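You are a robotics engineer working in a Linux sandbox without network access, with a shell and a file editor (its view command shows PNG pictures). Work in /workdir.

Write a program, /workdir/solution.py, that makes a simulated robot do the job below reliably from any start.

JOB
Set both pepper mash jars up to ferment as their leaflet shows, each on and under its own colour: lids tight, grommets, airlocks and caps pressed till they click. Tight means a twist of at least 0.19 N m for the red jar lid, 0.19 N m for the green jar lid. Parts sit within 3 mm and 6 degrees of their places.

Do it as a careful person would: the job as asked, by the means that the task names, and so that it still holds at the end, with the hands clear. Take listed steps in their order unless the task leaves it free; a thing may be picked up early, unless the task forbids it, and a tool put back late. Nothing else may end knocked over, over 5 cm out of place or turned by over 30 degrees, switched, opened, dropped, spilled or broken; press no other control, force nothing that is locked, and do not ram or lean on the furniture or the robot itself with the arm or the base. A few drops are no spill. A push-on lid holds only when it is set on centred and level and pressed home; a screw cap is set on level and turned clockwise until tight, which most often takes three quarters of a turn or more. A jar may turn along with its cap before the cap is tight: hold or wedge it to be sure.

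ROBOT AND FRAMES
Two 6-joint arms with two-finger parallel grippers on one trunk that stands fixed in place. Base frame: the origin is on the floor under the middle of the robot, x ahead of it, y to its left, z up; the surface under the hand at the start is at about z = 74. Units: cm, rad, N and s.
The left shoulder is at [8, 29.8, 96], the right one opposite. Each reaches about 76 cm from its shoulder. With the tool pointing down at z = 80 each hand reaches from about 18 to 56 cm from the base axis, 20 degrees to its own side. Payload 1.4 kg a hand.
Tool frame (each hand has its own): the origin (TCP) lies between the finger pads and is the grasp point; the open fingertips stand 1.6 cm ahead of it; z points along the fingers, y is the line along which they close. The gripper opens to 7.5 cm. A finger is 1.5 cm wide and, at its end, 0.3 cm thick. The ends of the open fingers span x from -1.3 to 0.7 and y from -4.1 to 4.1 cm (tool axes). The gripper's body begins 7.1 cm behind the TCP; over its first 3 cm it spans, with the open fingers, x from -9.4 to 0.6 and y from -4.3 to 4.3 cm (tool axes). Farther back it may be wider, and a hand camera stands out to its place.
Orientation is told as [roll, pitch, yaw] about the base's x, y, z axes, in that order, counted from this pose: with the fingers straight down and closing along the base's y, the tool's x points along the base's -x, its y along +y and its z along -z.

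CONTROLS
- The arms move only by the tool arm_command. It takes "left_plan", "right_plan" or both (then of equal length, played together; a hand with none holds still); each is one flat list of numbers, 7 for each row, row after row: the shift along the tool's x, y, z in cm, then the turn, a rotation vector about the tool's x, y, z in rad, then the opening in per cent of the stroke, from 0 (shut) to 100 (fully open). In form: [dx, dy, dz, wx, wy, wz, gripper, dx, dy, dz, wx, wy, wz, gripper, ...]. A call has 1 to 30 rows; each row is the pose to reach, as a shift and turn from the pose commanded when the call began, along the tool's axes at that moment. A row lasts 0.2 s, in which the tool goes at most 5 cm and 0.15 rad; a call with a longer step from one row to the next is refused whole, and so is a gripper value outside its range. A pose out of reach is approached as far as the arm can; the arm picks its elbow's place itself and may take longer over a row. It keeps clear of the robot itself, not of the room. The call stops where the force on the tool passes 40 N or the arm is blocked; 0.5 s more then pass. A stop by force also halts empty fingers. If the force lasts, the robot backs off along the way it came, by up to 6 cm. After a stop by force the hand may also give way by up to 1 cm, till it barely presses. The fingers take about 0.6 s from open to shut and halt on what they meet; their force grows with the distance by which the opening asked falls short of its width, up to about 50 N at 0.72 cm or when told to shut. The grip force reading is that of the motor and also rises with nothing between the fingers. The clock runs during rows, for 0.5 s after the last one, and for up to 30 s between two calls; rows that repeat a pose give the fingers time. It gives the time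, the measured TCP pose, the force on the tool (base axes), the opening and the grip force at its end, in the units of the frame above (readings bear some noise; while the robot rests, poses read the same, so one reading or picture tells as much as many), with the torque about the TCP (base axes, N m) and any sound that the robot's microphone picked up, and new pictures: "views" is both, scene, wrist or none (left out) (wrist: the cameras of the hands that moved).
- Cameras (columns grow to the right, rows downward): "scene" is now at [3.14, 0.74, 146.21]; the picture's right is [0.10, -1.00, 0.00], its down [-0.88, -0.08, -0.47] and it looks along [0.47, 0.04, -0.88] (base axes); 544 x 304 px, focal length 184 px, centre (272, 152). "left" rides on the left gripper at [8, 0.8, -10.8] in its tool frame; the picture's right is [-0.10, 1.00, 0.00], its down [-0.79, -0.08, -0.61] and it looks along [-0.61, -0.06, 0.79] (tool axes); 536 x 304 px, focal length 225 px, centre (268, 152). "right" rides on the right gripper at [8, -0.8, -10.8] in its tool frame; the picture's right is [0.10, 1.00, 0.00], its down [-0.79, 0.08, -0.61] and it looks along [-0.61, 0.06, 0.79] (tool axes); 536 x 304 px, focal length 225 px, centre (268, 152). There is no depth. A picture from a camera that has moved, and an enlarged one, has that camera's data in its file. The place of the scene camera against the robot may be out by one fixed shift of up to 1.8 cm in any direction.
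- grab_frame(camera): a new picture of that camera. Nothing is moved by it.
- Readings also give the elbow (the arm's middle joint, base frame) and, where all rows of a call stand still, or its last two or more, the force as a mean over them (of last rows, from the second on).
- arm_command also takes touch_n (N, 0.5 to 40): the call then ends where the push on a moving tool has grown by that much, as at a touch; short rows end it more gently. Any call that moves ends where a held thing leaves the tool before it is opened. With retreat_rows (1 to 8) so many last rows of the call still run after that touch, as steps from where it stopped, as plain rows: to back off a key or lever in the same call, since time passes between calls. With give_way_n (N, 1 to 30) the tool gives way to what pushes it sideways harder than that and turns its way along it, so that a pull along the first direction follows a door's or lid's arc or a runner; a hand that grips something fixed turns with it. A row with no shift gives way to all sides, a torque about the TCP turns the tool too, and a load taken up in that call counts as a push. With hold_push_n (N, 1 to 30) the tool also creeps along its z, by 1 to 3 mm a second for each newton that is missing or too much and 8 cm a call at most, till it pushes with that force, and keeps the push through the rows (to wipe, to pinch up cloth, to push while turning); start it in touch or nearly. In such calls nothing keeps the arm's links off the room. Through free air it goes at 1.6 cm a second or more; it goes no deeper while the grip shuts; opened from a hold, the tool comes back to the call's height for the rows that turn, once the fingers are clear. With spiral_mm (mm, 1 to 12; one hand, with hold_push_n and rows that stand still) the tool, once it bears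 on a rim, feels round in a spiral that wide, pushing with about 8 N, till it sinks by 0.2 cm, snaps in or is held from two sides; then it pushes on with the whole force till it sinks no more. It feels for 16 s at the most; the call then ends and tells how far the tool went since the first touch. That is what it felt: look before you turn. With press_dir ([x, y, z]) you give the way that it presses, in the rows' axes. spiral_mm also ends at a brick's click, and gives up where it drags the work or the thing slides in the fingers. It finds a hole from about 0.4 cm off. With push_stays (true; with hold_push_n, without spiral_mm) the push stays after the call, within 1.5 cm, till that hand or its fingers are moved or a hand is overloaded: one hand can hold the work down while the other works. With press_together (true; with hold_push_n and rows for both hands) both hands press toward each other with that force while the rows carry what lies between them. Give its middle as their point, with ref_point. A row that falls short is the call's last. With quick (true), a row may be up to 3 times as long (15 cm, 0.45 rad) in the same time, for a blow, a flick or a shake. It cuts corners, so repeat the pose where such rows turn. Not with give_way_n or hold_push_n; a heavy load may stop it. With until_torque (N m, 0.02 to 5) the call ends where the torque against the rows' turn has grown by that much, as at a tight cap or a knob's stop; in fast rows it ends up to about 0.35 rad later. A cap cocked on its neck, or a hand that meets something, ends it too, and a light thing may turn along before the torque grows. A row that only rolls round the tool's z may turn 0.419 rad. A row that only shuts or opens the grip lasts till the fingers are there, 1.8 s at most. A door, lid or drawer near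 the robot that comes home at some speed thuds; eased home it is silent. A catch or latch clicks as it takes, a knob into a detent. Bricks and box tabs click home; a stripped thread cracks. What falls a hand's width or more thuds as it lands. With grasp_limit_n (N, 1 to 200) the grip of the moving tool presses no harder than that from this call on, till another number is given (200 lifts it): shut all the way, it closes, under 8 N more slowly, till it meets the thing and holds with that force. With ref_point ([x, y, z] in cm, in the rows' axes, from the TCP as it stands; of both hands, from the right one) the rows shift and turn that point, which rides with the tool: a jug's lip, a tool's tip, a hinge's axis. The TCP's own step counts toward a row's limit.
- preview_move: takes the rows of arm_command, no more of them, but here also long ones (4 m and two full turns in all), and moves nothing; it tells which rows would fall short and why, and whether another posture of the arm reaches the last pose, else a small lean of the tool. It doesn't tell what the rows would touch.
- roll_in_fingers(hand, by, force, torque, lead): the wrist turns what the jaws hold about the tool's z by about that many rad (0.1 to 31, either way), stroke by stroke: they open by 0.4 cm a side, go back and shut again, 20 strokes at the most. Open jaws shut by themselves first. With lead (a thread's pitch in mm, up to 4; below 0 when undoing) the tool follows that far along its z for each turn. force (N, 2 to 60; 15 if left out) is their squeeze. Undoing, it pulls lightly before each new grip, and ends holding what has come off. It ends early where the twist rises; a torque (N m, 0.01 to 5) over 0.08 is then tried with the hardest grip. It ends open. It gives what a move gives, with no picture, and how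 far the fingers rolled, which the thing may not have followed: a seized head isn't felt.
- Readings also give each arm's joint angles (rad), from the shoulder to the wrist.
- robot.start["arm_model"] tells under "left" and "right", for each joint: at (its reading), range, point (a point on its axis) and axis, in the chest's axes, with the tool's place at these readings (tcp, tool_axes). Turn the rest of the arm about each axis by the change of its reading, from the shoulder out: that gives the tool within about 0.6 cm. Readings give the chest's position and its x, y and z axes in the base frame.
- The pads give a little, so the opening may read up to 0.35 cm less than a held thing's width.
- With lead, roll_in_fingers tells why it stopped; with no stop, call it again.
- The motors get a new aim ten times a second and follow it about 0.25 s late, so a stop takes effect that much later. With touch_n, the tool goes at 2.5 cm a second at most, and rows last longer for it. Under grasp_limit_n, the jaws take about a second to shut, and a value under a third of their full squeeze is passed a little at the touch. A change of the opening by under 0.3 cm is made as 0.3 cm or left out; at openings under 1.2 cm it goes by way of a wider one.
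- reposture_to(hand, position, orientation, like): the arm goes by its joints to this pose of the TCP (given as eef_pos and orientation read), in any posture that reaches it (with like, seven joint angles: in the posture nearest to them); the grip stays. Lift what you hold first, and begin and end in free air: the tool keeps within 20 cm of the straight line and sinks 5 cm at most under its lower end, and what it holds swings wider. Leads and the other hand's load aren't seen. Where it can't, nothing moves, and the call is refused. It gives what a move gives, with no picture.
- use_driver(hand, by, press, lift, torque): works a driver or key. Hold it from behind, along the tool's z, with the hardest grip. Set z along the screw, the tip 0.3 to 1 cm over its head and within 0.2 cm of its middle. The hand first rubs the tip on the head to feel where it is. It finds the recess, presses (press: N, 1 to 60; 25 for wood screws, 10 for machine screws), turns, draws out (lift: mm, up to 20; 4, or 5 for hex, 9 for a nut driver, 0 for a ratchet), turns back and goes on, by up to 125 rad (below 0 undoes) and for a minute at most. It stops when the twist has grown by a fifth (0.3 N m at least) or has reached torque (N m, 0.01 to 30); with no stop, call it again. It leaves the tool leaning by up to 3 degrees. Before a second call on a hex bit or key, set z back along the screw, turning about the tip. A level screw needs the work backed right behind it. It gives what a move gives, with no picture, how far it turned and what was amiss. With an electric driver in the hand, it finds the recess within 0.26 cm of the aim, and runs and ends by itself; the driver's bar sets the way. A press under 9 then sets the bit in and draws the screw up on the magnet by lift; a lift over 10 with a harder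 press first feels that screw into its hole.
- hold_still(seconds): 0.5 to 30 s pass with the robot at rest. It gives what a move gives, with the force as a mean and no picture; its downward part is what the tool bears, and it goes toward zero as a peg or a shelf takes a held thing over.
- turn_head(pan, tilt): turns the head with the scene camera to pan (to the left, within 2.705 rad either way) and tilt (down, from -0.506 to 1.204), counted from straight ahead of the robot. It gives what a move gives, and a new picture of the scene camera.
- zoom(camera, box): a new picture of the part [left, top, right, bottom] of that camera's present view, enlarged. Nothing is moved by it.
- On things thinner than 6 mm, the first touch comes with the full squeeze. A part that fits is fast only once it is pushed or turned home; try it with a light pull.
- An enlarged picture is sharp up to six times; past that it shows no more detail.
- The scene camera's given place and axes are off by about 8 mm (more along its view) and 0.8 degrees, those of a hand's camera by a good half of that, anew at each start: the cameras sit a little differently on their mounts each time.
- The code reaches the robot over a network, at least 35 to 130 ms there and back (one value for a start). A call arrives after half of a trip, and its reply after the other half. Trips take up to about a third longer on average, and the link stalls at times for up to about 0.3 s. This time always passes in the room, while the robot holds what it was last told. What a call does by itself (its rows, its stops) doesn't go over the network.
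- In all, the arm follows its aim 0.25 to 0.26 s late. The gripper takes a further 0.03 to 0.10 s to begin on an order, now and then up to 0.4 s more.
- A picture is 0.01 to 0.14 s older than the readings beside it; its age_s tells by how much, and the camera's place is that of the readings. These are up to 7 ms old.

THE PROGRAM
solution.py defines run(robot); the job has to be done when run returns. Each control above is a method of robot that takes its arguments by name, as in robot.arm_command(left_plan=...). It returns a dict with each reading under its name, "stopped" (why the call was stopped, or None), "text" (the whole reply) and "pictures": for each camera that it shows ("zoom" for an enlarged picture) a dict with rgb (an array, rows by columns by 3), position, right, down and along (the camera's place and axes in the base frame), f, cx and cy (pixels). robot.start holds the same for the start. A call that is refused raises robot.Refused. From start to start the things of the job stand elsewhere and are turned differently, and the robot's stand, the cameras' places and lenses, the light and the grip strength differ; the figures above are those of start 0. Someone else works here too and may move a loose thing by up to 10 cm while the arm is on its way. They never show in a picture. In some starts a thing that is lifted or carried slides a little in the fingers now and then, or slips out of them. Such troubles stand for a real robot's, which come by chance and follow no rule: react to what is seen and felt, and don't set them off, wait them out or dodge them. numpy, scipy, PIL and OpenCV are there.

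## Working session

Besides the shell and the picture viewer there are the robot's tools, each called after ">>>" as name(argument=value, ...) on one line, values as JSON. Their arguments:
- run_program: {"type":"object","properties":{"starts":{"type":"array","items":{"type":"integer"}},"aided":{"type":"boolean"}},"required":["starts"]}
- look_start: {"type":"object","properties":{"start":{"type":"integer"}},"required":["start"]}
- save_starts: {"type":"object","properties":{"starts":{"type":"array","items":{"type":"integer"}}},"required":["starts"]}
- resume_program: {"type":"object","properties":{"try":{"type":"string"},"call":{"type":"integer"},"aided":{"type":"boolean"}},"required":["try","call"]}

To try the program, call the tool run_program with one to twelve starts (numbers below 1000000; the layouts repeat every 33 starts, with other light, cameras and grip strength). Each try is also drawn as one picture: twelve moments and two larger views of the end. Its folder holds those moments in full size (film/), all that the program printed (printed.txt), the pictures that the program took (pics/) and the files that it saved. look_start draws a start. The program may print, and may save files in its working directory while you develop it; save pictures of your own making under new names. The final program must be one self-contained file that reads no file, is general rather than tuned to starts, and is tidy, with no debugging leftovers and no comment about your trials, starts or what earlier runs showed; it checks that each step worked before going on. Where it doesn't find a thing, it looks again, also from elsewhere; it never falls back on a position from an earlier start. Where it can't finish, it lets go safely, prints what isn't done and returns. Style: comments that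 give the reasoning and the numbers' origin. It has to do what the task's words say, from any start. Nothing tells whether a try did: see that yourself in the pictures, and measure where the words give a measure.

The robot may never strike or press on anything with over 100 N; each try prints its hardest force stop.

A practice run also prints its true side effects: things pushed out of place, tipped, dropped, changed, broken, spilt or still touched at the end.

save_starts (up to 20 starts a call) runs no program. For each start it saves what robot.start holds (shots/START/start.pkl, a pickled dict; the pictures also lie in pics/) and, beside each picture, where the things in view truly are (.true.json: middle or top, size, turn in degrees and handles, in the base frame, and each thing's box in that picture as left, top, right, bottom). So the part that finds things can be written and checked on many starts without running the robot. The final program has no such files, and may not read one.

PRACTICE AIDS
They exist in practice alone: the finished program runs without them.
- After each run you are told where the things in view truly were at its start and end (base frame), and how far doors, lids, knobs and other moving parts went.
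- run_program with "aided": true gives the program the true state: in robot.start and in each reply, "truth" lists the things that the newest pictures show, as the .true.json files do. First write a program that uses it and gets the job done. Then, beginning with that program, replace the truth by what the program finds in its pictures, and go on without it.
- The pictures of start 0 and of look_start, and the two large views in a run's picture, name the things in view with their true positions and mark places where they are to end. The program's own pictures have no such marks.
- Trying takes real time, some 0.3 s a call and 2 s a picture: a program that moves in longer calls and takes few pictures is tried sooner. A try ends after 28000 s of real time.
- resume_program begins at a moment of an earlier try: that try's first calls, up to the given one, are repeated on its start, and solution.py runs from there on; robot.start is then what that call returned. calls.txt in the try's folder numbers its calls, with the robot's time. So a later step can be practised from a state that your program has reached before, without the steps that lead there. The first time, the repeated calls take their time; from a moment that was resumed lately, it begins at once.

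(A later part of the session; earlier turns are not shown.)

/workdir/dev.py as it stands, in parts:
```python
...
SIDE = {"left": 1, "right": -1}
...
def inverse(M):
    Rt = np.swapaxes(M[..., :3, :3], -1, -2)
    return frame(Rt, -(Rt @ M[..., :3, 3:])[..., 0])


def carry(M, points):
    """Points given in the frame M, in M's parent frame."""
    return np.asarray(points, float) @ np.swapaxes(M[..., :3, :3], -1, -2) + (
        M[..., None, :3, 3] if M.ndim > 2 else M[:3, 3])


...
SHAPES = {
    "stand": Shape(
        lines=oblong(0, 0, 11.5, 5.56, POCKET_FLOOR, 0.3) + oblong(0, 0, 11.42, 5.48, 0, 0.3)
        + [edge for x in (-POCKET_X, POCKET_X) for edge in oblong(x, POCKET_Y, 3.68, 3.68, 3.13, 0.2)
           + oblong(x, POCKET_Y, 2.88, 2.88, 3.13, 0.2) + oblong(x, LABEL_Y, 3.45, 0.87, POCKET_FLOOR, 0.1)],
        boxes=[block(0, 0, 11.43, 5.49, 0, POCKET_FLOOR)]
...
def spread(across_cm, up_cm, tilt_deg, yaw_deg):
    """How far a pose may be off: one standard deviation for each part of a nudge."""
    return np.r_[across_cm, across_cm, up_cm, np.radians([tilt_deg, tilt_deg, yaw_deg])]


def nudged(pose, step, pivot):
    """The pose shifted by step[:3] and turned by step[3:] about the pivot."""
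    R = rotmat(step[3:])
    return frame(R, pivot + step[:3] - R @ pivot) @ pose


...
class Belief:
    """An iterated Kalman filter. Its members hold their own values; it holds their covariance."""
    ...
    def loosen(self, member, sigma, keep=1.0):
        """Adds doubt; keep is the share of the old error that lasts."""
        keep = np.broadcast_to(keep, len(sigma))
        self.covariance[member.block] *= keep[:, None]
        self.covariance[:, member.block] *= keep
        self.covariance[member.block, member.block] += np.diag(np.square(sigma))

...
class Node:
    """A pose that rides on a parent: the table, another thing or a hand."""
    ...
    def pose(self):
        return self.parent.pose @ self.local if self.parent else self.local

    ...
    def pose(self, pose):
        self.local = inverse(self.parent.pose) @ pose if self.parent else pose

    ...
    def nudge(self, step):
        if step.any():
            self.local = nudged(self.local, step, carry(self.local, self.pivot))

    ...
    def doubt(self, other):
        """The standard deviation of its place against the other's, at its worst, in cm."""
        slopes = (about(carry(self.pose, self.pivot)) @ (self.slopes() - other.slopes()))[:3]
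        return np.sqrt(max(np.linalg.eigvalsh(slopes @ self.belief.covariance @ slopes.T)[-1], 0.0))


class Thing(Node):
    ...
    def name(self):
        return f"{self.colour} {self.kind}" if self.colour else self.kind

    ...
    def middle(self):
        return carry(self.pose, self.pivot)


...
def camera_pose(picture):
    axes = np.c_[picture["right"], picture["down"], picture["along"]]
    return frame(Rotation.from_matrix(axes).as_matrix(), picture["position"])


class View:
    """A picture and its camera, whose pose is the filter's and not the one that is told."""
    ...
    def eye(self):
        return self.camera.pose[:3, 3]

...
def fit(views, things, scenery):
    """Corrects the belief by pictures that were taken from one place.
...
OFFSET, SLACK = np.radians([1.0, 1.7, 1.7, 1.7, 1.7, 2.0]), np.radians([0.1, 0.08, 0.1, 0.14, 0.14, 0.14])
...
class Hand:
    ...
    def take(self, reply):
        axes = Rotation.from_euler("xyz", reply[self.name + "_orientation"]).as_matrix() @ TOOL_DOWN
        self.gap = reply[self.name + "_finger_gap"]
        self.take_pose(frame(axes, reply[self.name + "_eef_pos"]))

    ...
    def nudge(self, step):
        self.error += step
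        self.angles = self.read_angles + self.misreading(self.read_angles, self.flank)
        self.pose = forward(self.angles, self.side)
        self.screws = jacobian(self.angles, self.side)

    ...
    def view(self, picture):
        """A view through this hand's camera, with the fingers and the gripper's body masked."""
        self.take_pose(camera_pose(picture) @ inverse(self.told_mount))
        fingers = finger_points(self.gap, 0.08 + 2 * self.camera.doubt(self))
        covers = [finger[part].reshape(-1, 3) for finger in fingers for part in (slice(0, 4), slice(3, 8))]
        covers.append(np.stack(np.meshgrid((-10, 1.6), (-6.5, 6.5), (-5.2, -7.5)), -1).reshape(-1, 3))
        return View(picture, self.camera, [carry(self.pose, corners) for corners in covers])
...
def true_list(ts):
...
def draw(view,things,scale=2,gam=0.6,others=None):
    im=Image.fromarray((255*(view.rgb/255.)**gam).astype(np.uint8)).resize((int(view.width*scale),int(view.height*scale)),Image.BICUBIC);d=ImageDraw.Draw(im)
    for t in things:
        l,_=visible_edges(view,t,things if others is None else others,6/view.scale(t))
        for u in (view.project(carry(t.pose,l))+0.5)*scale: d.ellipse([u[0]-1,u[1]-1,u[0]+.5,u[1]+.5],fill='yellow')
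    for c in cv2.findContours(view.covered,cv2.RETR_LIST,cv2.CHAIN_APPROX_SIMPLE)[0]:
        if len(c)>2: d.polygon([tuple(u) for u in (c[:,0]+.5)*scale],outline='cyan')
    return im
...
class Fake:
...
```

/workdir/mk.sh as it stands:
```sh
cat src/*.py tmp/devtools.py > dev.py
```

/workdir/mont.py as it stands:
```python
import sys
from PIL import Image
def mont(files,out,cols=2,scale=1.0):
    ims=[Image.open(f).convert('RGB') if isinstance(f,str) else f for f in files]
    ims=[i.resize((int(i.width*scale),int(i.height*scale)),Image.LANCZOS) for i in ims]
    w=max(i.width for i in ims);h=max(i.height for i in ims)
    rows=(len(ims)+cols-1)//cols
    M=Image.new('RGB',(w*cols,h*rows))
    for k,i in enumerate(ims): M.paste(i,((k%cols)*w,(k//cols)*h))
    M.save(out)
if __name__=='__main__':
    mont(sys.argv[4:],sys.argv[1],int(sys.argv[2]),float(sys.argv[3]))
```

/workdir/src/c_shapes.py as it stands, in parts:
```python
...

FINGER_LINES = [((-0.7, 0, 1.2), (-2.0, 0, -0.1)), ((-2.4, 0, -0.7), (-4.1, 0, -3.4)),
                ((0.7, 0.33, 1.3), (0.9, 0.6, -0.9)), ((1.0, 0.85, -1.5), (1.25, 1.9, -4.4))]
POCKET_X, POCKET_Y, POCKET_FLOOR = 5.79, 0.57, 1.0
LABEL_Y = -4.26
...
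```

```bash
cd /workdir && cat src/g_hand.py tmp/devtools.py
```

```text
# ---------------------------------------------------------------------------
# A hand: where it truly is, and how to move it in spite of its soft joints
# ---------------------------------------------------------------------------

# From the readings while stepping in free air and while pressing on the table: a joint
# trails its aim by the dead band, and beyond that acts as a spring (N m/rad).
DEAD_BAND = np.array([3.6, 15.0, 11.0, 8.0, 6.8, 6.0]) / 1000
STIFFNESS = np.array([80.0, 80.0, 80.0, 10.0, 10.0, 10.0])
# From pictures of known things: the true angles differ from the read ones by fixed offsets,
# by a slack that changes with the posture, by backlash at the base and by give at the wrist.
OFFSET, SLACK = np.radians([1.0, 1.7, 1.7, 1.7, 1.7, 2.0]), np.radians([0.1, 0.08, 0.1, 0.14, 0.14, 0.14])
BACKLASH, WRIST_GIVE = 0.003, 0.005
HAND_WEIGHT, HAND_MIDDLE = 11.0, (-4.4, 0.0, -10.5)
FULL_GAP = 7.5

# Slices through a finger: height along the tool, its two edges, and its thickness.
FINGER = np.array([(1.55, -0.3, 0.65, 0.3), (0.8, -1.1, 0.72, 0.42), (0.0, -1.9, 0.8, 0.5), (-1.0, -2.6, 0.9, 0.65),
                   (-2.0, -3.3, 1.0, 1.05), (-3.2, -4.1, 1.15, 1.5), (-4.6, -5.3, 1.3, 2.05), (-6.0, -7.0, 1.4, 2.5)])


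def finger_points(gap, grow=0.0):
    """Points on both fingers in the tool's frame: finger, slice, point, coordinate."""
    return np.array([[[(x, s * (gap / 2 + y), z + grow) for x in (far - grow, (far + near) / 2, near + grow)
                       for y in (-grow, thick + grow)] for z, far, near, thick in FINGER] for s in (-1, 1)])


class Overload(Exception):
    """The hand met something that it should not have met."""


class Hand:
    def __init__(self, robot, belief, name):
        self.robot, self.belief, self.name, self.side = robot, belief, name, SIDE[name]
        self.error = np.zeros(12)  # offsets, then slack
        self.flank = 0.0  # the way the base joint last turned, -1 to 1
        self.held, self.load, self.opening = None, 0.0, FULL_GAP
        self.sounds = []
        self.take(robot.start)
        self.aim = self.read
        belief.enrol(self, np.r_[OFFSET, SLACK])
        self.told_mount = inverse(self.read) @ camera_pose(robot.start["pictures"][name])
        self.camera = Node(belief, self, self.pose @ self.told_mount, spread(0.45, 0.45, 0.4, 0.4))
        self.fingers = [Thing(self, kind, None, self.pose @ shift(y=side * FULL_GAP / 2), np.zeros(6))
                        for kind, side in (("left finger", 1), ("right finger", -1))]

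    def take(self, reply):
        axes = Rotation.from_euler("xyz", reply[self.name + "_orientation"]).as_matrix() @ TOOL_DOWN
        self.gap = reply[self.name + "_finger_gap"]
        self.take_pose(frame(axes, reply[self.name + "_eef_pos"]))

    def take_pose(self, read):
        self.read, self.read_angles = read, solve(read, self.side)[0]
        self.nudge(np.zeros(12))

    def misreading(self, q, flank):
        """True less read joint angles."""
        sag = torques(q, self.side, HAND_MIDDLE, -HAND_WEIGHT * UP) * [0, 0, 0, WRIST_GIVE, 0, 0]
        return self.error[:6] + self.error[6:] + sag - np.multiply.outer(flank, [BACKLASH, 0, 0, 0, 0, 0])

    def nudge(self, step):
        self.error += step
        self.angles = self.read_angles + self.misreading(self.read_angles, self.flank)
        self.pose = forward(self.angles, self.side)
        self.screws = jacobian(self.angles, self.side)

    def slopes(self):
        slopes = np.zeros((6, len(self.belief.covariance)))
        slopes[:, self.block] = np.c_[self.screws, self.screws]
        return slopes

    def reach(self, poses):
        """True joint angles for true poses, and how far the joints keep from their limits (rad)."""
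        q, margin = solve(poses, self.side)
        read = q - self.error[:6]
        room = np.minimum(read - JOINT_LOW - [0, 0, 0.15, 0, 0, 0], JOINT_HIGH - read).min(-1)
        return q, np.where(q[..., 2] > ELBOW_STRAIGHT, room, margin - 0.2)

    def send(self, aims, **options):
        """Plays aims for the read joint angles, in as many rows as their steps need."""
        aims = np.clip(np.r_[[solve(self.aim, self.side)[0]], aims], JOINT_LOW + [0.01, 0.01, 0.08, 0.01, 0.01, 0.01], JOINT_HIGH - 0.01)
        poses = forward(aims, self.side)
        steps = inverse(poses[:-1]) @ poses[1:]
        counts = np.maximum(np.linalg.norm(steps[:, :3, 3], axis=1) / 4.6, np.linalg.norm(rotvec(steps[:, :3, :3]), axis=1) / 0.135)
        poses = forward(np.concatenate([np.linspace(a, b, int(count) + 2)[1:]
                                        for a, b, count in zip(aims, aims[1:], counts)]), self.side)
        for part in np.array_split(poses, -(-len(poses) // 30)):
            rows = inverse(self.aim) @ part
            rows = np.c_[rows[:, :3, 3], rotvec(rows[:, :3, :3]), np.full(len(part), 100 * self.opening / FULL_GAP)]
            reply = self.robot.arm_command(**{self.name + "_plan": rows.ravel().tolist()}, **options)
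            self.take(reply)
            self.sounds += [line for line in reply["text"].splitlines() if "sound" in line or "heard" in line]
            self.aim = self.read if reply["stopped"] else part[-1]
            if reply["stopped"]:
                raise Overload(reply["stopped"])
        return reply

    def follow(self, path, push=0.0, twist=0.0, at=(0.0, 0.0, 0.0), lead=None):
        """Goes through true joint angles, one set a row, leading each joint by its dead band.

        push (N, downwards, at a point of the tool) and twist (N m, clockwise) are what the hand
        is to exert meanwhile. Just aiming lower would also push sideways, by half as much.
        """
        before = self.angles
        steps = np.diff(np.r_[[before], path], axis=0)
        ways, flanks = [np.zeros(6) if lead is None else lead], [self.flank]
        for step in steps:
            ways.append(np.clip(ways[-1] + step / 0.002, -1, 1))
            flanks.append(np.clip(flanks[-1] + step[0] / 0.001, -1, 1))
        effort = torques(path, self.side, at, -np.multiply.outer(push, UP), -np.multiply.outer(twist, UP))
        if self.load:
            effort += torques(path, self.side, carry(self.held.local, self.held.pivot), self.load * UP)
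        wanted = path - self.misreading(path, np.array(flanks[1:]))
        start = self.read_angles[0]
        try:
            return self.send(wanted + DEAD_BAND * ways[1:] + effort / STIFFNESS)
        finally:
            self.trail = self.read_angles - wanted[-1]
            turned = np.r_[start, wanted[:, 0] + self.trail[0] * np.arange(1, len(path) + 1) / len(path)]
            for step in np.diff(turned):
                self.flank = np.clip(self.flank + step / BACKLASH, -1, 1)
            keep = 0.9 * np.exp(-np.abs(steps).sum(0).max() / 0.3)
            self.error[6:] *= keep
            self.belief.loosen(self, np.r_[np.full(6, 1e-4), SLACK * np.sqrt(1 - keep ** 2)], np.repeat([1.0, keep], 6))
            self.nudge(np.zeros(12))

    def glide(self, *poses, speed=8.0):
        """Goes straight through the poses at so many cm/s, easing off at the end."""
        path, start = [], self.pose
        for pose in poses:
            step = offset_from(pose, start, np.zeros(3))
            rows = int(np.ceil(max(np.linalg.norm(step[:3]), 15 * np.linalg.norm(step[3:])) / (0.2 * speed) + 0.01))
            share = np.arange(1, rows + 1) / rows
            if pose is poses[-1]:
                share = np.sin(np.arange(1, rows + 2) / (rows + 1) * np.pi / 2)
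            path.append(between(start, pose, share))
            start = pose
        self.follow(solve(np.concatenate(path), self.side)[0])

    def settle(self, goal, point, level=0.06, upright=0.15, tries=5):
        """Brings a point of the tool to within so many cm of where the goal has it.

        Each move of the big joints scatters by a millimetre, so the wrist does what it can.
        """
        scale = np.r_[level, level, upright, np.full(3, 0.015)]
        for _ in range(tries):
            miss = offset_from(goal, self.pose, point)
            if max(np.hypot(*miss[:2]) / level, *np.abs(miss / scale)[2:]) < 1:
                return True
            slopes = about(carry(self.pose, point)) @ self.screws / scale[:, None]
            step = np.linalg.solve(slopes.T @ slopes
                                   + np.diag(np.array([0.02, 0.015, 0.015, 0.05, 0.05, 0.05]) ** -2.0), slopes.T @ (miss / scale))
            self.follow(self.angles + np.outer([0.6, 1.0], step))
        return False

    def grip(self, opening, force=None):
        self.opening = float(np.clip(opening, 0, FULL_GAP))
        self.send(solve(self.aim, self.side)[0][None], **({"grasp_limit_n": force} if force else {}))

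    def view(self, picture):
        """A view through this hand's camera, with the fingers and the gripper's body masked."""
        self.take_pose(camera_pose(picture) @ inverse(self.told_mount))
        fingers = finger_points(self.gap, 0.08 + 2 * self.camera.doubt(self))
        covers = [finger[part].reshape(-1, 3) for finger in fingers for part in (slice(0, 4), slice(3, 8))]
        covers.append(np.stack(np.meshgrid((-10, 1.6), (-6.5, 6.5), (-5.2, -7.5)), -1).reshape(-1, 3))
        return View(picture, self.camera, [carry(self.pose, corners) for corners in covers])
import pickle,time,os
from PIL import Image,ImageDraw
np.set_printoptions(precision=2,suppress=True,linewidth=200)
KIND={'jar stand':'stand','airlock rack':'rack','jar lid':'lid','grommet':'grommet','airlock cap':'cap','airlock bell':'bell','glass weight':'weight','mash jar':'jar','airlock':'airlock','airlock leaflet':'leaflet'}
def true_list(ts):
    out=[]
    for t in ts:
        n=t['name'];col=None
        for c in ('red','green','white'):
            if n.startswith(c+' '): n=n[len(c)+1:];col=c if c!='white' else None
        k=KIND[n];R=turn(2,np.radians(t['yaw']))
        if k=='leaflet':
            R=turn(2,np.radians(wrap(t['yaw']+90,180)));P=frame(R@turn(1,np.radians(30)),np.r_[t['centre'][:2],74]-R[:,0]*9.65)
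        elif t['tilt']>45:
            R=R@turn(1,-np.pi/2);P=frame(R,np.array(t['centre'])-R@SHAPES[k].middle)
        else: P=frame(R,[t['centre'][0],t['centre'][1],t['foot_top_z'][0]])
        out.append((k,col,P))
    return out
def draw(view,things,scale=2,gam=0.6,others=None):
    im=Image.fromarray((255*(view.rgb/255.)**gam).astype(np.uint8)).resize((int(view.width*scale),int(view.height*scale)),Image.BICUBIC);d=ImageDraw.Draw(im)
    for t in things:
        l,_=visible_edges(view,t,things if others is None else others,6/view.scale(t))
        for u in (view.project(carry(t.pose,l))+0.5)*scale: d.ellipse([u[0]-1,u[1]-1,u[0]+.5,u[1]+.5],fill='yellow')
    for c in cv2.findContours(view.covered,cv2.RETR_LIST,cv2.CHAIN_APPROX_SIMPLE)[0]:
        if len(c)>2: d.polygon([tuple(u) for u in (c[:,0]+.5)*scale],outline='cyan')
    return im
def TP(p,yaw=0,tilt=0): return tool_pose(p,np.radians(yaw),np.radians(tilt))
class Fake:
    def __init__(s,start): s.start=start
```

```bash
cd /workdir && python3 - <<'E'
import re
s=open('src/c_shapes.py').read()
a=s.index('FINGER_LINES = [');b=s.index('POCKET_X, POCKET_Y')
s=s[:a]+'''FINGER_LINES = [((-0.67, 0, 1.2), (-1.82, 0, -0.1)), ((-2.15, 0, -0.7), (-3.85, 0, -3.4)),
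                ((0.7, 0.23, 1.3), (0.9, 0.46, -0.9)), ((1.0, 0.47, -1.5), (1.25, 1.39, -4.4))]
'''+s[b:]
open('src/c_shapes.py','w').write(s)
E
sh mk.sh; cat tmp/fcal.py; tail -60 tmp/calib_prog.py; cat rect.py; ls runs tmp
```

```text
from dev import *
import dev
from mont import mont
from scipy.optimize import least_squares
# finger edges: joint fit of the finger lines and each start's mount, mounts held to the told ones
S=[pickle.load(open(f'shots/{s}/start.pkl','rb')) for s in range(20)]
F0=np.array(dev.FINGER_LINES,float)
idx=[(0,0,0),(0,1,0),(1,0,0),(1,1,0),(2,0,1),(2,1,1),(3,0,1),(3,1,1)]
for it in range(5):
    dev.FINGER_LINES=F0;SHAPES['left finger']=finger_shape(1);SHAPES['right finger']=finger_shape(-1)
    ims=[];D=[];sc=[];A=np.zeros((8,8));b=np.zeros(8)
    for st in S:
        for h in ('left','right'):
            B=Belief();H=Hand(Fake(st),B,h);v=H.view(st['pictures'][h]);P0=B.covariance[H.camera.block,H.camera.block].copy()
            m=fit([v],H.fingers,[]);d=offset_from(H.camera.local,H.told_mount,np.zeros(3));sc.append(min(m.values()))
            if len(ims)<6: ims.append(draw(v,H.fingers,2).crop((200,200,872,500)))
            if sc[-1]<.4: continue
            D.append(d*([1,1,1,1,1,1] if h=='left' else [1,-1,1,-1,1,-1]))
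            JJ=[];ff=[];ww=[]
            for t,sg in zip(H.fingers,(1,-1)):
                for li in range(4):
                    a=np.linspace(.05,.95,10)[:,None];l=(F0[li,0]*(1-a)+F0[li,1]*a)*[1,sg,1];tg=np.tile(unit(l[1]-l[0]),(10,1))
                    p,px,n=across(v,t.pose,l,tg);f,w=find_edges(v,px,n,2.);J=np.zeros((10,14))
                    J[:,:6]=edge_slopes(v,t,p,n)[:,H.camera.block]
                    for k,(i,e,c) in enumerate(idx):
                        if i==li: dl=np.zeros((10,3));dl[:,c]=(a if e else 1-a)[:,0]*(sg if c==1 else 1);J[:,6+k]=((v.project(carry(t.pose,l+1e-4*dl))-px)*n).sum(1)/1e-4
                    JJ.append(J);ff.append(f);ww.append(w/(1+(f/1.)**2)**2/.7**2)
            J,f,w=map(np.concatenate,(JJ,ff,ww));Hm=(J.T*w)@J;g=(J.T*w)@f;Pi=np.linalg.inv(P0);Hm[:6,:6]+=Pi;g[:6]-=Pi@d
            X=np.linalg.solve(Hm[:6,:6],np.c_[Hm[:6,6:],g[:6]]);A+=Hm[6:,6:]-Hm[6:,:6]@X[:,:-1];b+=g[6:]-Hm[6:,:6]@X[:,-1]
    x=np.linalg.solve(A+np.eye(8),b)
    for k,i in enumerate(idx): F0[i]+=x[k]
    D=np.array(D);print(len(D),np.percentile(sc,[5,25,50]),D.mean(0)*[1,1,1,57,57,57],D.std(0)*[1,1,1,57,57,57],x)
print(F0.round(2).tolist());mont(ims,'tmp/a.png',2)
def hand_hulls(gap):
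    H=[]
    for s in (-1,1):
        pts=[(0.7,1.3,.35),(-.4,1.3,.35),(0.7,-1,.9),(-2.8,-1,.9),(0.7,-4.3,2.5),(0.7,-6.5,2.9),(-6.5,-4,2.5),(-6.5,-6.5,2.9)]
        H.append(np.array([(x,s*(gap/2+y),z) for x,z,t in pts for y in (0,t)]))
    H.append(np.array([(x,y,z) for x in (.8,-10) for y in (-max(4.5,gap/2+2.9),max(4.5,gap/2+2.9)) for z in (-5.2,-8)]))
    return H
def cover(view,M,gap):
    view.cover=[cv2.convexHull(view.project(carry(M,h)).astype(np.float32))[:,0] for h in hand_hulls(gap)]
def locate(r,h,zoom=None,sig=.04):
    v=View(r['pictures'][h]);M=read_pose(r,h);cover(v,M,r[h+'_finger_gap']);vs=[v]
    if zoom is not None: z=View(zoom);cover(z,M,r[h+'_finger_gap']);vs.append(z)
    ths=true_things(r['truth']);eye=(v.told,carry(inverse(v.told),M[:3,3]),spread(1,1,4,4))
    lm=[t for t in ths if t.kind!='jar']
    n=align_roughly(v,lm,ths,3,eye)
    for z in vs: z.pose=v.pose
    m=refine(vs,[(t,t.pose,spread(sig,.01,.05,.4)) for t in lm],ths,[.4,.3,.2,.15,.1,.05],eye=eye)
    return vs,ths,m,n,offset_from(v.pose,v.told,eye[1])
def tiles(robot):
    r=robot.turn_head(pan=0.13,tilt=0.98);keep('head',r)
    v=View(r['pictures']['scene'])
    P=v.project(np.array([[x,y,z] for x in (22,84) for y in (-34,56) for z in (74,82)]))
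    lo=P.min(0).astype(int);hi=P.max(0).astype(int)
    mag=4;w,h=544//mag,304//mag
    nx=int(np.ceil((hi[0]-lo[0])/w));ny=int(np.ceil((hi[1]-lo[1])/h))
    for j in range(ny):
        for i in range(nx):
            u=int(np.clip((lo[0]+hi[0])//2-nx*w//2+i*w,0,544-w));vv=int(np.clip((lo[1]+hi[1])//2-ny*h//2+j*h,0,304-h))
            keep('tile',robot.zoom(camera='scene',box=[u,vv,u+w,vv+h]))
    return r
def run(robot):
    L=Arm0(robot,'left');R=Arm0(robot,'right')
    keep('start',robot.start)
    park={L:TP([24,31,113],0,38),R:TP([24,-33,113],0,38)}
    for A in (L,R): A.move(park[A])
    r=tiles(robot)
    ths=true_things(robot.start['truth']);rng=np.random.default_rng(int(r['left_eef_pos'][0]*100+ths[0].pose[0,3]*10))
    ymax=max(t.pose[1,3] for t in ths if t.kind=='rack')
    if ymax<0: ymax+=57
    for A in (L,R):
        mine=sorted([t for t in ths if (t.pose[1,3]>ymax-30)==(A is L)],key=lambda t:t.pose[1,3]*A.side)
        A.move(TP([34,20*A.side,96],0,15))
        for t in mine:
            for tries in range(200):
                tilt=rng.choice([0,10,20,35,45]);az=np.degrees(np.arctan2(t.pose[1,3]-30*A.side,t.pose[0,3]-6))+rng.uniform(-60,60)
                d=max(0,tilt-15)*.25*(t.kind!='jar')+rng.uniform(0,1)+tries*.03
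                p=t.middle-d*np.array([np.cos(np.radians(az)),np.sin(np.radians(az)),0]);p[2]=88+(t.kind=='jar')
                G=TP(p,az,tilt);q,m=solve(G,A.side)
                pts=carry(G,[[0,0,0],[8,0,-11],[-9,0,-6],[-4.4,0,-17]])
                if m>.15 and pts[:,1].max()<ymax+1 and pts[:,1].min()>ymax-59 and pts[:,0].max()<ymax*0+62 and solve(between(A.cmd,G,np.linspace(0,1,12)),A.side)[1].min()>.03: break
            else: continue
            r=A.move(G,views='wrist',hold=1,tag='view')
            mag=float(np.clip(120/(225/np.linalg.norm(t.middle-r['pictures'][A.h]['position'])*(t.shape.size+1.3)),1.5,5))
            keep('zoom',zoom_at(robot,A.h,r['pictures'][A.h],t.middle,mag),name=t.name)
        A.move(TP([34,20*A.side,96],0,15),views='wrist',tag='view0')
        for d in ((0,0,3),(0,0,-3),(3,0,0),(-3,0,0),(0,3,0),(0,-3,0)):
            G=TP([34,20*A.side,96],0,15)
            A.move(shift(*d)@G);A.move(G,views='wrist',hold=1,tag='view0')
        A.move(park[A])
    pickle.dump(LOG,open('log.pkl','wb'))
import pickle,numpy as np,cv2
def proj(c,X):
    d=X-c['position'];z=d@c['along']
    return np.stack([c['cx']+c['f']*(d@c['right'])/z,c['cy']+c['f']*(d@c['down'])/z],-1)
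def rect(tiles,z=75.5,res=0.1):
    xs=np.arange(90,20,-res);ys=np.arange(58,-36,-res)
    X=np.stack(list(np.meshgrid(xs,ys,indexing='ij'))+[np.full((len(xs),len(ys)),z)],-1)
    out=np.zeros(X.shape,np.uint8)
    for c in tiles:
        u=proj(c,X).astype(np.float32)-0.5
        ok=(u[...,0]>-1)&(u[...,0]<c['rgb'].shape[1])&(u[...,1]>-1)&(u[...,1]<c['rgb'].shape[0])
        im=cv2.remap(c['rgb'],u[...,0],u[...,1],cv2.INTER_CUBIC,borderMode=cv2.BORDER_REPLICATE)
        out[ok]=im[ok]
    return out
if __name__=='__main__':
    from PIL import Image
    from mont import mont
    ims=[]
    for s in (1,3,4,5):
        log=pickle.load(open(f'runs/005_start{s}/log.pkl','rb'))
        ims.append(Image.fromarray(np.clip(rect([r['pictures']['zoom'] for t,r in log if t=='tile'])*1.6,0,255).astype(np.uint8)))
    mont(ims,'tmp/a.png',2,1)
runs:
002_start1
003_start0
004_start0
005_start0
005_start1
005_start2
005_start3
005_start4
005_start5
006_start4
007_start4
007_start6
008_start4
009_start11
009_start13
009_start6
009_start7
009_start8
009_start9
010_start11
010_start13
010_start6
010_start7
010_start8
010_start9
011_start11
011_start7

tmp:
P.json
a.png
b.png
ba.py
calib_prog.py
devtools.py
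e1.py
em.pkl
em.py
em2.py
f.png
fcal.py
fing.pkl
fing.py
finger.py
head.py
k.py
loc.pkl
loc_all.py
shapes_p.py
simple.py
stiff.py
stiff2.py
t1.py
t2.py
t3.py
t4.py
t5.py
```

View /workdir/start0/pics/000_scene.png

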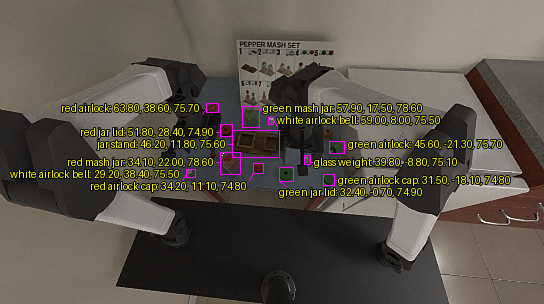

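```bash
cd /workdir && cat > tmp/mos.py <<'E'
from dev import *
from mont import mont
def load_tiles(path):
    log=pickle.load(open(path,'rb'))
    tiles=[e[1]['pictures']['zoom'] for e in log if e[0]=='tile']
    start=[e[1] for e in log if e[0]=='start'][0]
    return log,tiles,start
def stitch(tiles):
    cx,cy=max(t['cx'] for t in tiles),max(t['cy'] for t in tiles)
    h,w=tiles[0]['rgb'].shape[:2]
    at=[(int(round(cx-t['cx'])),int(round(cy-t['cy']))) for t in tiles]
    rgb=np.zeros((max(a[1] for a in at)+h,max(a[0] for a in at)+w,3),np.uint8)
    for (u,v),t in zip(at,tiles): rgb[v:v+h,u:u+w]=t['rgb']
    return dict(tiles[0],rgb=rgb,cx=cx,cy=cy)
if __name__=='__main__':
    ims=[]
    for s in (6,7):
        log,tiles,start=load_tiles(f'runs/010_start{s}/log.pkl')
        p=stitch(tiles);print(len(tiles),p['rgb'].shape,p['f'],p['cx'],p['cy'],[ (t['cx'],t['cy']) for t in tiles])
        ims.append(Image.fromarray((255*(p['rgb']/255.)**.7).astype(np.uint8)))
    mont(ims,'tmp/a.png',1)
E
./py tmp/mos.py
```

```text
9 (912, 1632, 3) 960.9 900.0 416.0 [(900.0, 416.0), (356.0, 416.0), (-188.0, 416.0), (900.0, 112.0), (356.0, 112.0), (-188.0, 112.0), (900.0, -192.0), (356.0, -192.0), (-188.0, -192.0)]
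9 (912, 1632, 3) 939.1 896.0 420.0 [(896.0, 420.0), (352.0, 420.0), (-192.0, 420.0), (896.0, 116.0), (352.0, 116.0), (-192.0, 116.0), (896.0, -188.0), (352.0, -188.0), (-192.0, -188.0)]
```

View /workdir/tmp/a.png

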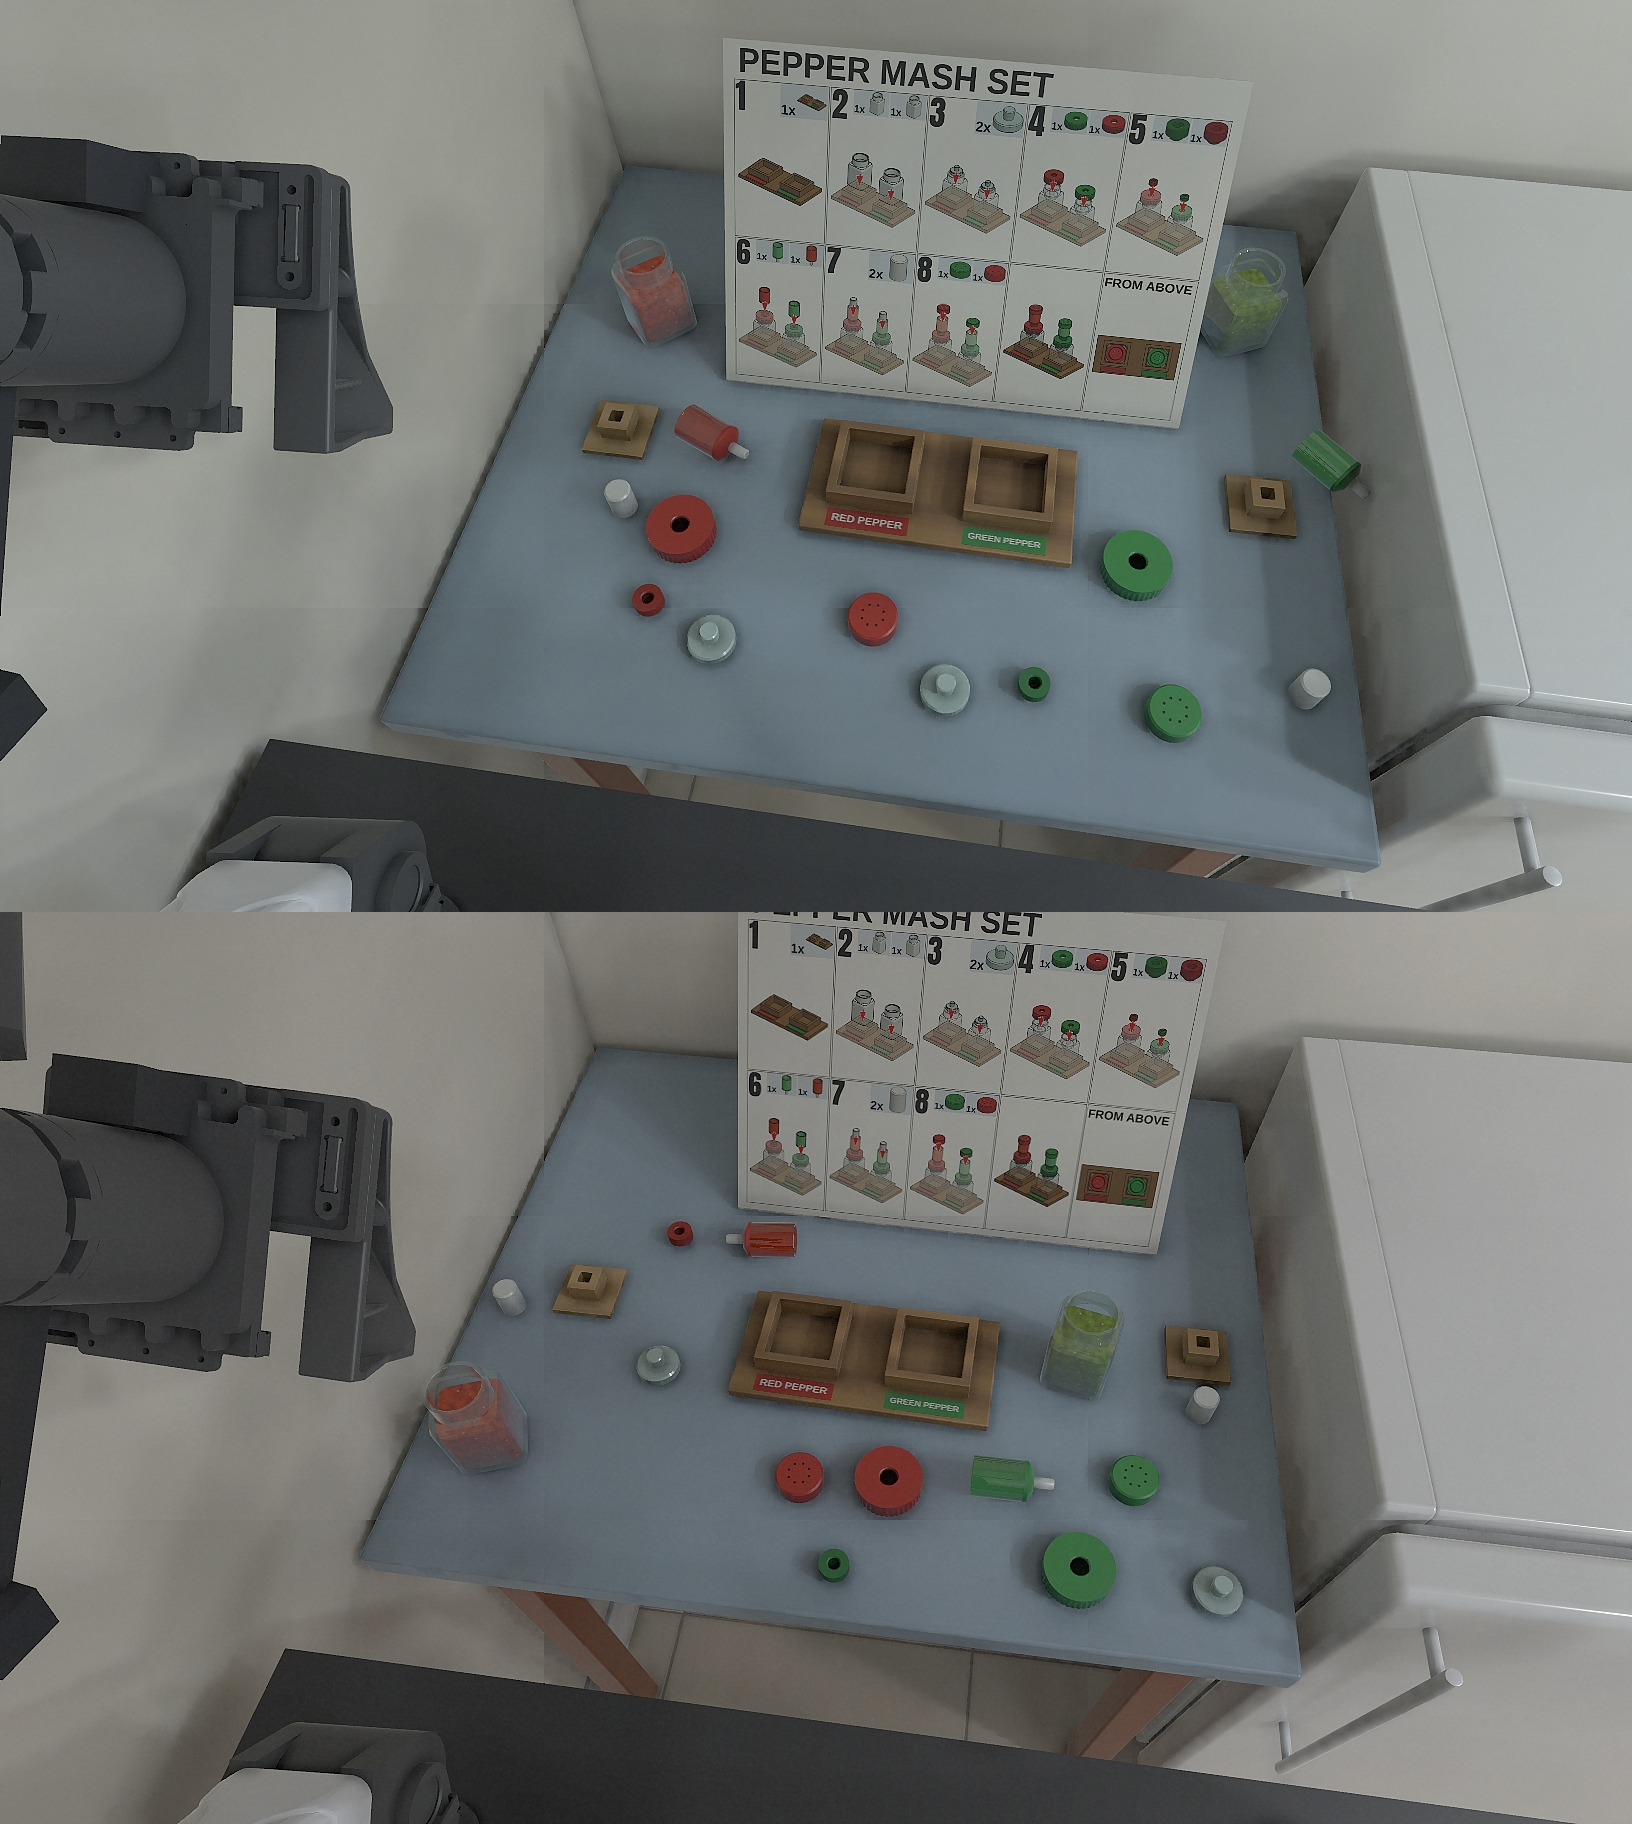

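```bash
cd /workdir && cat > tmp/f1.py <<'E'
from dev import *
from mont import mont
from tmp.mos import load_tiles,stitch
import sys,collections
stats=collections.defaultdict(list);ims=[]
for s in map(int,sys.argv[1:]):
    log,tiles,start=load_tiles(f'runs/010_start{s}/log.pkl');rng=np.random.default_rng(s)
    B=Belief();H={h:Hand(Fake(start),B,h) for h in SIDE}
    table=Node(B,None,np.eye(4),np.zeros(6))
    T={}
    for e in log:
        if isinstance(e[1].get('truth'),list):
            for k,c,P in true_list(e[1]['truth']):
                key=[q for q in T if q[0]==k and q[1]==c and (c or np.linalg.norm(T[q][:2,3]-P[:2,3])<3)]
                if not key: T[(k,c,len(T))]=P
    things=[];truth={}
    for (k,c,_),P in T.items():
        t=Thing(table,k,c,nudged(P,rng.normal(size=6)*spread(.3,0,0,2),carry(P,SHAPES[k].middle)),spread(.5,.02,.1,4) if k!='leaflet' else spread(1,.3,1,3));things.append(t);truth[t]=P
    p=stitch(tiles);cam=Node(B,None,camera_pose(p),spread(.8,.8,.7,.7))
    v=View(p,cam);t0=time.time();m=fit([v],things,things)
    err=np.array([t.middle-carry(truth[t],t.pivot) for t in things if t.kind!='leaflet'])
    print(s,'scene %.1fs'%(time.time()-t0),err.mean(0),err.std(0),{t.name:round(x,2) for t,x in m.items()})
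    for h in H: fit([H[h].view(start['pictures'][h])],H[h].fingers,[])
    last={}
    for i,e in enumerate(log):
        if e[0]!='view':continue
        r=e[1];h=[x for x in SIDE if x in r['pictures']][0];hand=H[h];q0=hand.read_angles;hand.take(r)
        keep=.9*np.exp(-np.abs(q0-hand.read_angles).max()/.3);hand.error[6:]*=keep;hand.flank=np.sign(hand.read_angles[0]-q0[0])
        B.loosen(hand,np.r_[np.full(6,1e-4),SLACK*np.sqrt(1-keep**2)],np.repeat([1.,keep],6));hand.nudge(np.zeros(12))
        z=log[i+1][1];z=z['pictures']['zoom'] if 'pictures' in z else z
        vs=[hand.view(r['pictures'][h]),hand.view(z)];name=log[i+1][2]['name']
        tt=min([t for t in things],key=lambda t:np.linalg.norm(t.middle[:2]-hand.pose[:2,3])+10*(t.kind not in name))
        before=carry(inverse(hand.pose),tt.middle);d0=tt.doubt(hand)
        t0=time.time();m=fit(vs,things+hand.fingers,things);dt=time.time()-t0
        after=carry(inverse(hand.pose),tt.middle)
        for t,x in m.items(): stats[t.kind].append(x)
        print(' ',h[0],tt.name.ljust(14),'doubt %.2f->%.2f'%(d0,tt.doubt(hand)),'moved %.2f'%np.linalg.norm(after-before),'met %.2f'%m.get(tt,-1),'n',len(m),'low',[t.name for t,x in m.items() if x<.3],'%.1fs'%dt)
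        if m.get(tt,0)<.5 and len(ims)<6: ims+=[draw(x,things,1.4) for x in vs]
    err=np.array([t.middle-carry(truth[t],t.pivot) for t in things if t.kind!='leaflet']);print(err.mean(0),err.std(0))
for k,x in stats.items(): print(k,len(x),np.percentile(x,[2,10,25,50,75]))
if ims: mont(ims,'tmp/a.png',2)
E
./py tmp/f1.py 6 7
```

```text
6 scene 0.5s [-0.1   0.04 -0.  ] [0.09 0.09 0.  ] {'stand': 0.64, 'red jar': 0.62, 'weight': 0.9, 'bell': 0.85, 'green jar': 0.69, 'red lid': 0.9, 'red grommet': 0.93, 'red airlock': 0.73, 'red cap': 0.71, 'green lid': 0.88, 'green grommet': 0.95, 'green airlock': 0.0, 'green cap': 0.82, 'rack': 0.92, 'leaflet': 0.78}
  l stand          doubt 2.51->0.05 moved 0.32 met 0.93 n 10 low ['green airlock'] 0.2s
  l red cap        doubt 0.21->0.05 moved 0.17 met 0.97 n 12 low [] 0.2s
  l weight         doubt 0.18->0.04 moved 0.14 met 0.82 n 19 low ['green airlock'] 0.3s
  l red airlock    doubt 0.15->0.04 moved 0.22 met 0.87 n 6 low [] 0.2s
  l red lid        doubt 0.14->0.03 moved 0.13 met 0.91 n 9 low [] 0.2s
  l red grommet    doubt 0.13->0.03 moved 0.11 met 0.96 n 11 low [] 0.2s
  l bell           doubt 0.17->0.03 moved 0.12 met 0.87 n 10 low [] 0.2s
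  l red jar        doubt 0.16->0.07 moved 0.11 met 0.45 n 3 low [] 0.1s
  l rack           doubt 0.13->0.03 moved 0.11 met 0.87 n 7 low [] 0.1s
  r weight         doubt 2.09->0.04 moved 1.01 met 0.86 n 10 low [] 0.2s
  r green grommet  doubt 0.22->0.04 moved 0.14 met 0.84 n 15 low ['bell'] 0.2s
  r green lid      doubt 0.17->0.03 moved 0.54 met 0.88 n 8 low [] 0.1s
  r green cap      doubt 0.17->0.05 moved 0.38 met 0.00 n 19 low ['weight', 'weight', 'red cap', 'green grommet', 'green airlock', 'green cap'] 0.2s
  r bell           doubt 0.15->0.04 moved 0.36 met 0.86 n 10 low ['green airlock'] 0.1s
  r green airlock  doubt 0.32->0.30 moved 0.41 met 0.00 n 5 low ['green airlock'] 0.1s
[-0.22 -0.23 -0.  ] [0.15 0.07 0.02]
7 scene 0.4s [-0.12  0.05  0.  ] [0.08 0.58 0.  ] {'stand': 0.9, 'red jar': 0.68, 'weight': 0.87, 'bell': 0.83, 'green jar': 0.72, 'red lid': 0.88, 'red grommet': 0.94, 'red airlock': 0.68, 'red cap': 0.68, 'green lid': 0.94, 'green grommet': 0.95, 'green airlock': 0.64, 'green cap': 0.86, 'rack': 0.96}
  l green grommet  doubt 2.18->0.06 moved 0.73 met 0.97 n 12 low [] 0.2s
  l stand          doubt 0.20->0.04 moved 0.29 met 0.91 n 11 low ['green jar'] 0.2s
  l red cap        doubt 0.17->0.04 moved 0.29 met 0.68 n 13 low [] 0.2s
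  l red airlock    doubt 0.19->0.05 moved 0.20 met 0.77 n 5 low [] 0.1s
  l weight         doubt 0.17->0.04 moved 0.29 met 0.77 n 9 low [] 0.2s
  l red grommet    doubt 0.19->0.05 moved 0.08 met 0.90 n 5 low [] 0.1s
  l rack           doubt 0.17->0.04 moved 0.24 met 0.74 n 7 low [] 0.1s
  l red jar        doubt 0.15->0.05 moved 0.26 met 0.44 n 5 low [] 0.1s
  l bell           doubt 0.15->0.04 moved 0.09 met 0.72 n 6 low [] 0.1s
  r red lid        doubt 2.67->0.05 moved 0.89 met 0.96 n 14 low [] 0.3s
  r green airlock  doubt 0.19->0.04 moved 0.14 met 0.43 n 13 low [] 0.2s
  r green jar      doubt 0.17->0.05 moved 0.29 met 0.63 n 5 low [] 0.1s
  r green lid      doubt 0.16->0.03 moved 0.24 met 0.89 n 11 low [] 0.2s
  r green cap      doubt 0.14->0.03 moved 0.12 met 0.71 n 10 low [] 0.2s
  r bell           doubt 0.14->0.04 moved 0.21 met 0.81 n 6 low [] 0.1s
  r weight         doubt 0.15->0.04 moved 0.15 met 0.51 n 12 low [] 0.2s
[-0.12  0.22  0.  ] [0.1  0.59 0.02]
stand 25 [0.43 0.54 0.67 0.77 0.85]
bell 24 [0.21 0.55 0.72 0.78 0.84]
lid 30 [0.59 0.72 0.83 0.89 0.93]
grommet 22 [0.15 0.38 0.68 0.84 0.93]
airlock 30 [0.   0.   0.47 0.57 0.69]
cap 24 [0.   0.51 0.6  0.72 0.86]
rack 29 [0.61 0.63 0.65 0.87 0.94]
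leaflet 13 [0.57 0.82 0.88 0.95 0.96]
left finger 31 [0.84 0.9  0.94 0.98 0.99]
right finger 31 [0.86 0.92 0.97 0.99 0.99]
weight 15 [0.   0.19 0.59 0.76 0.81]
jar 24 [0.28 0.43 0.47 0.59 0.64]
```

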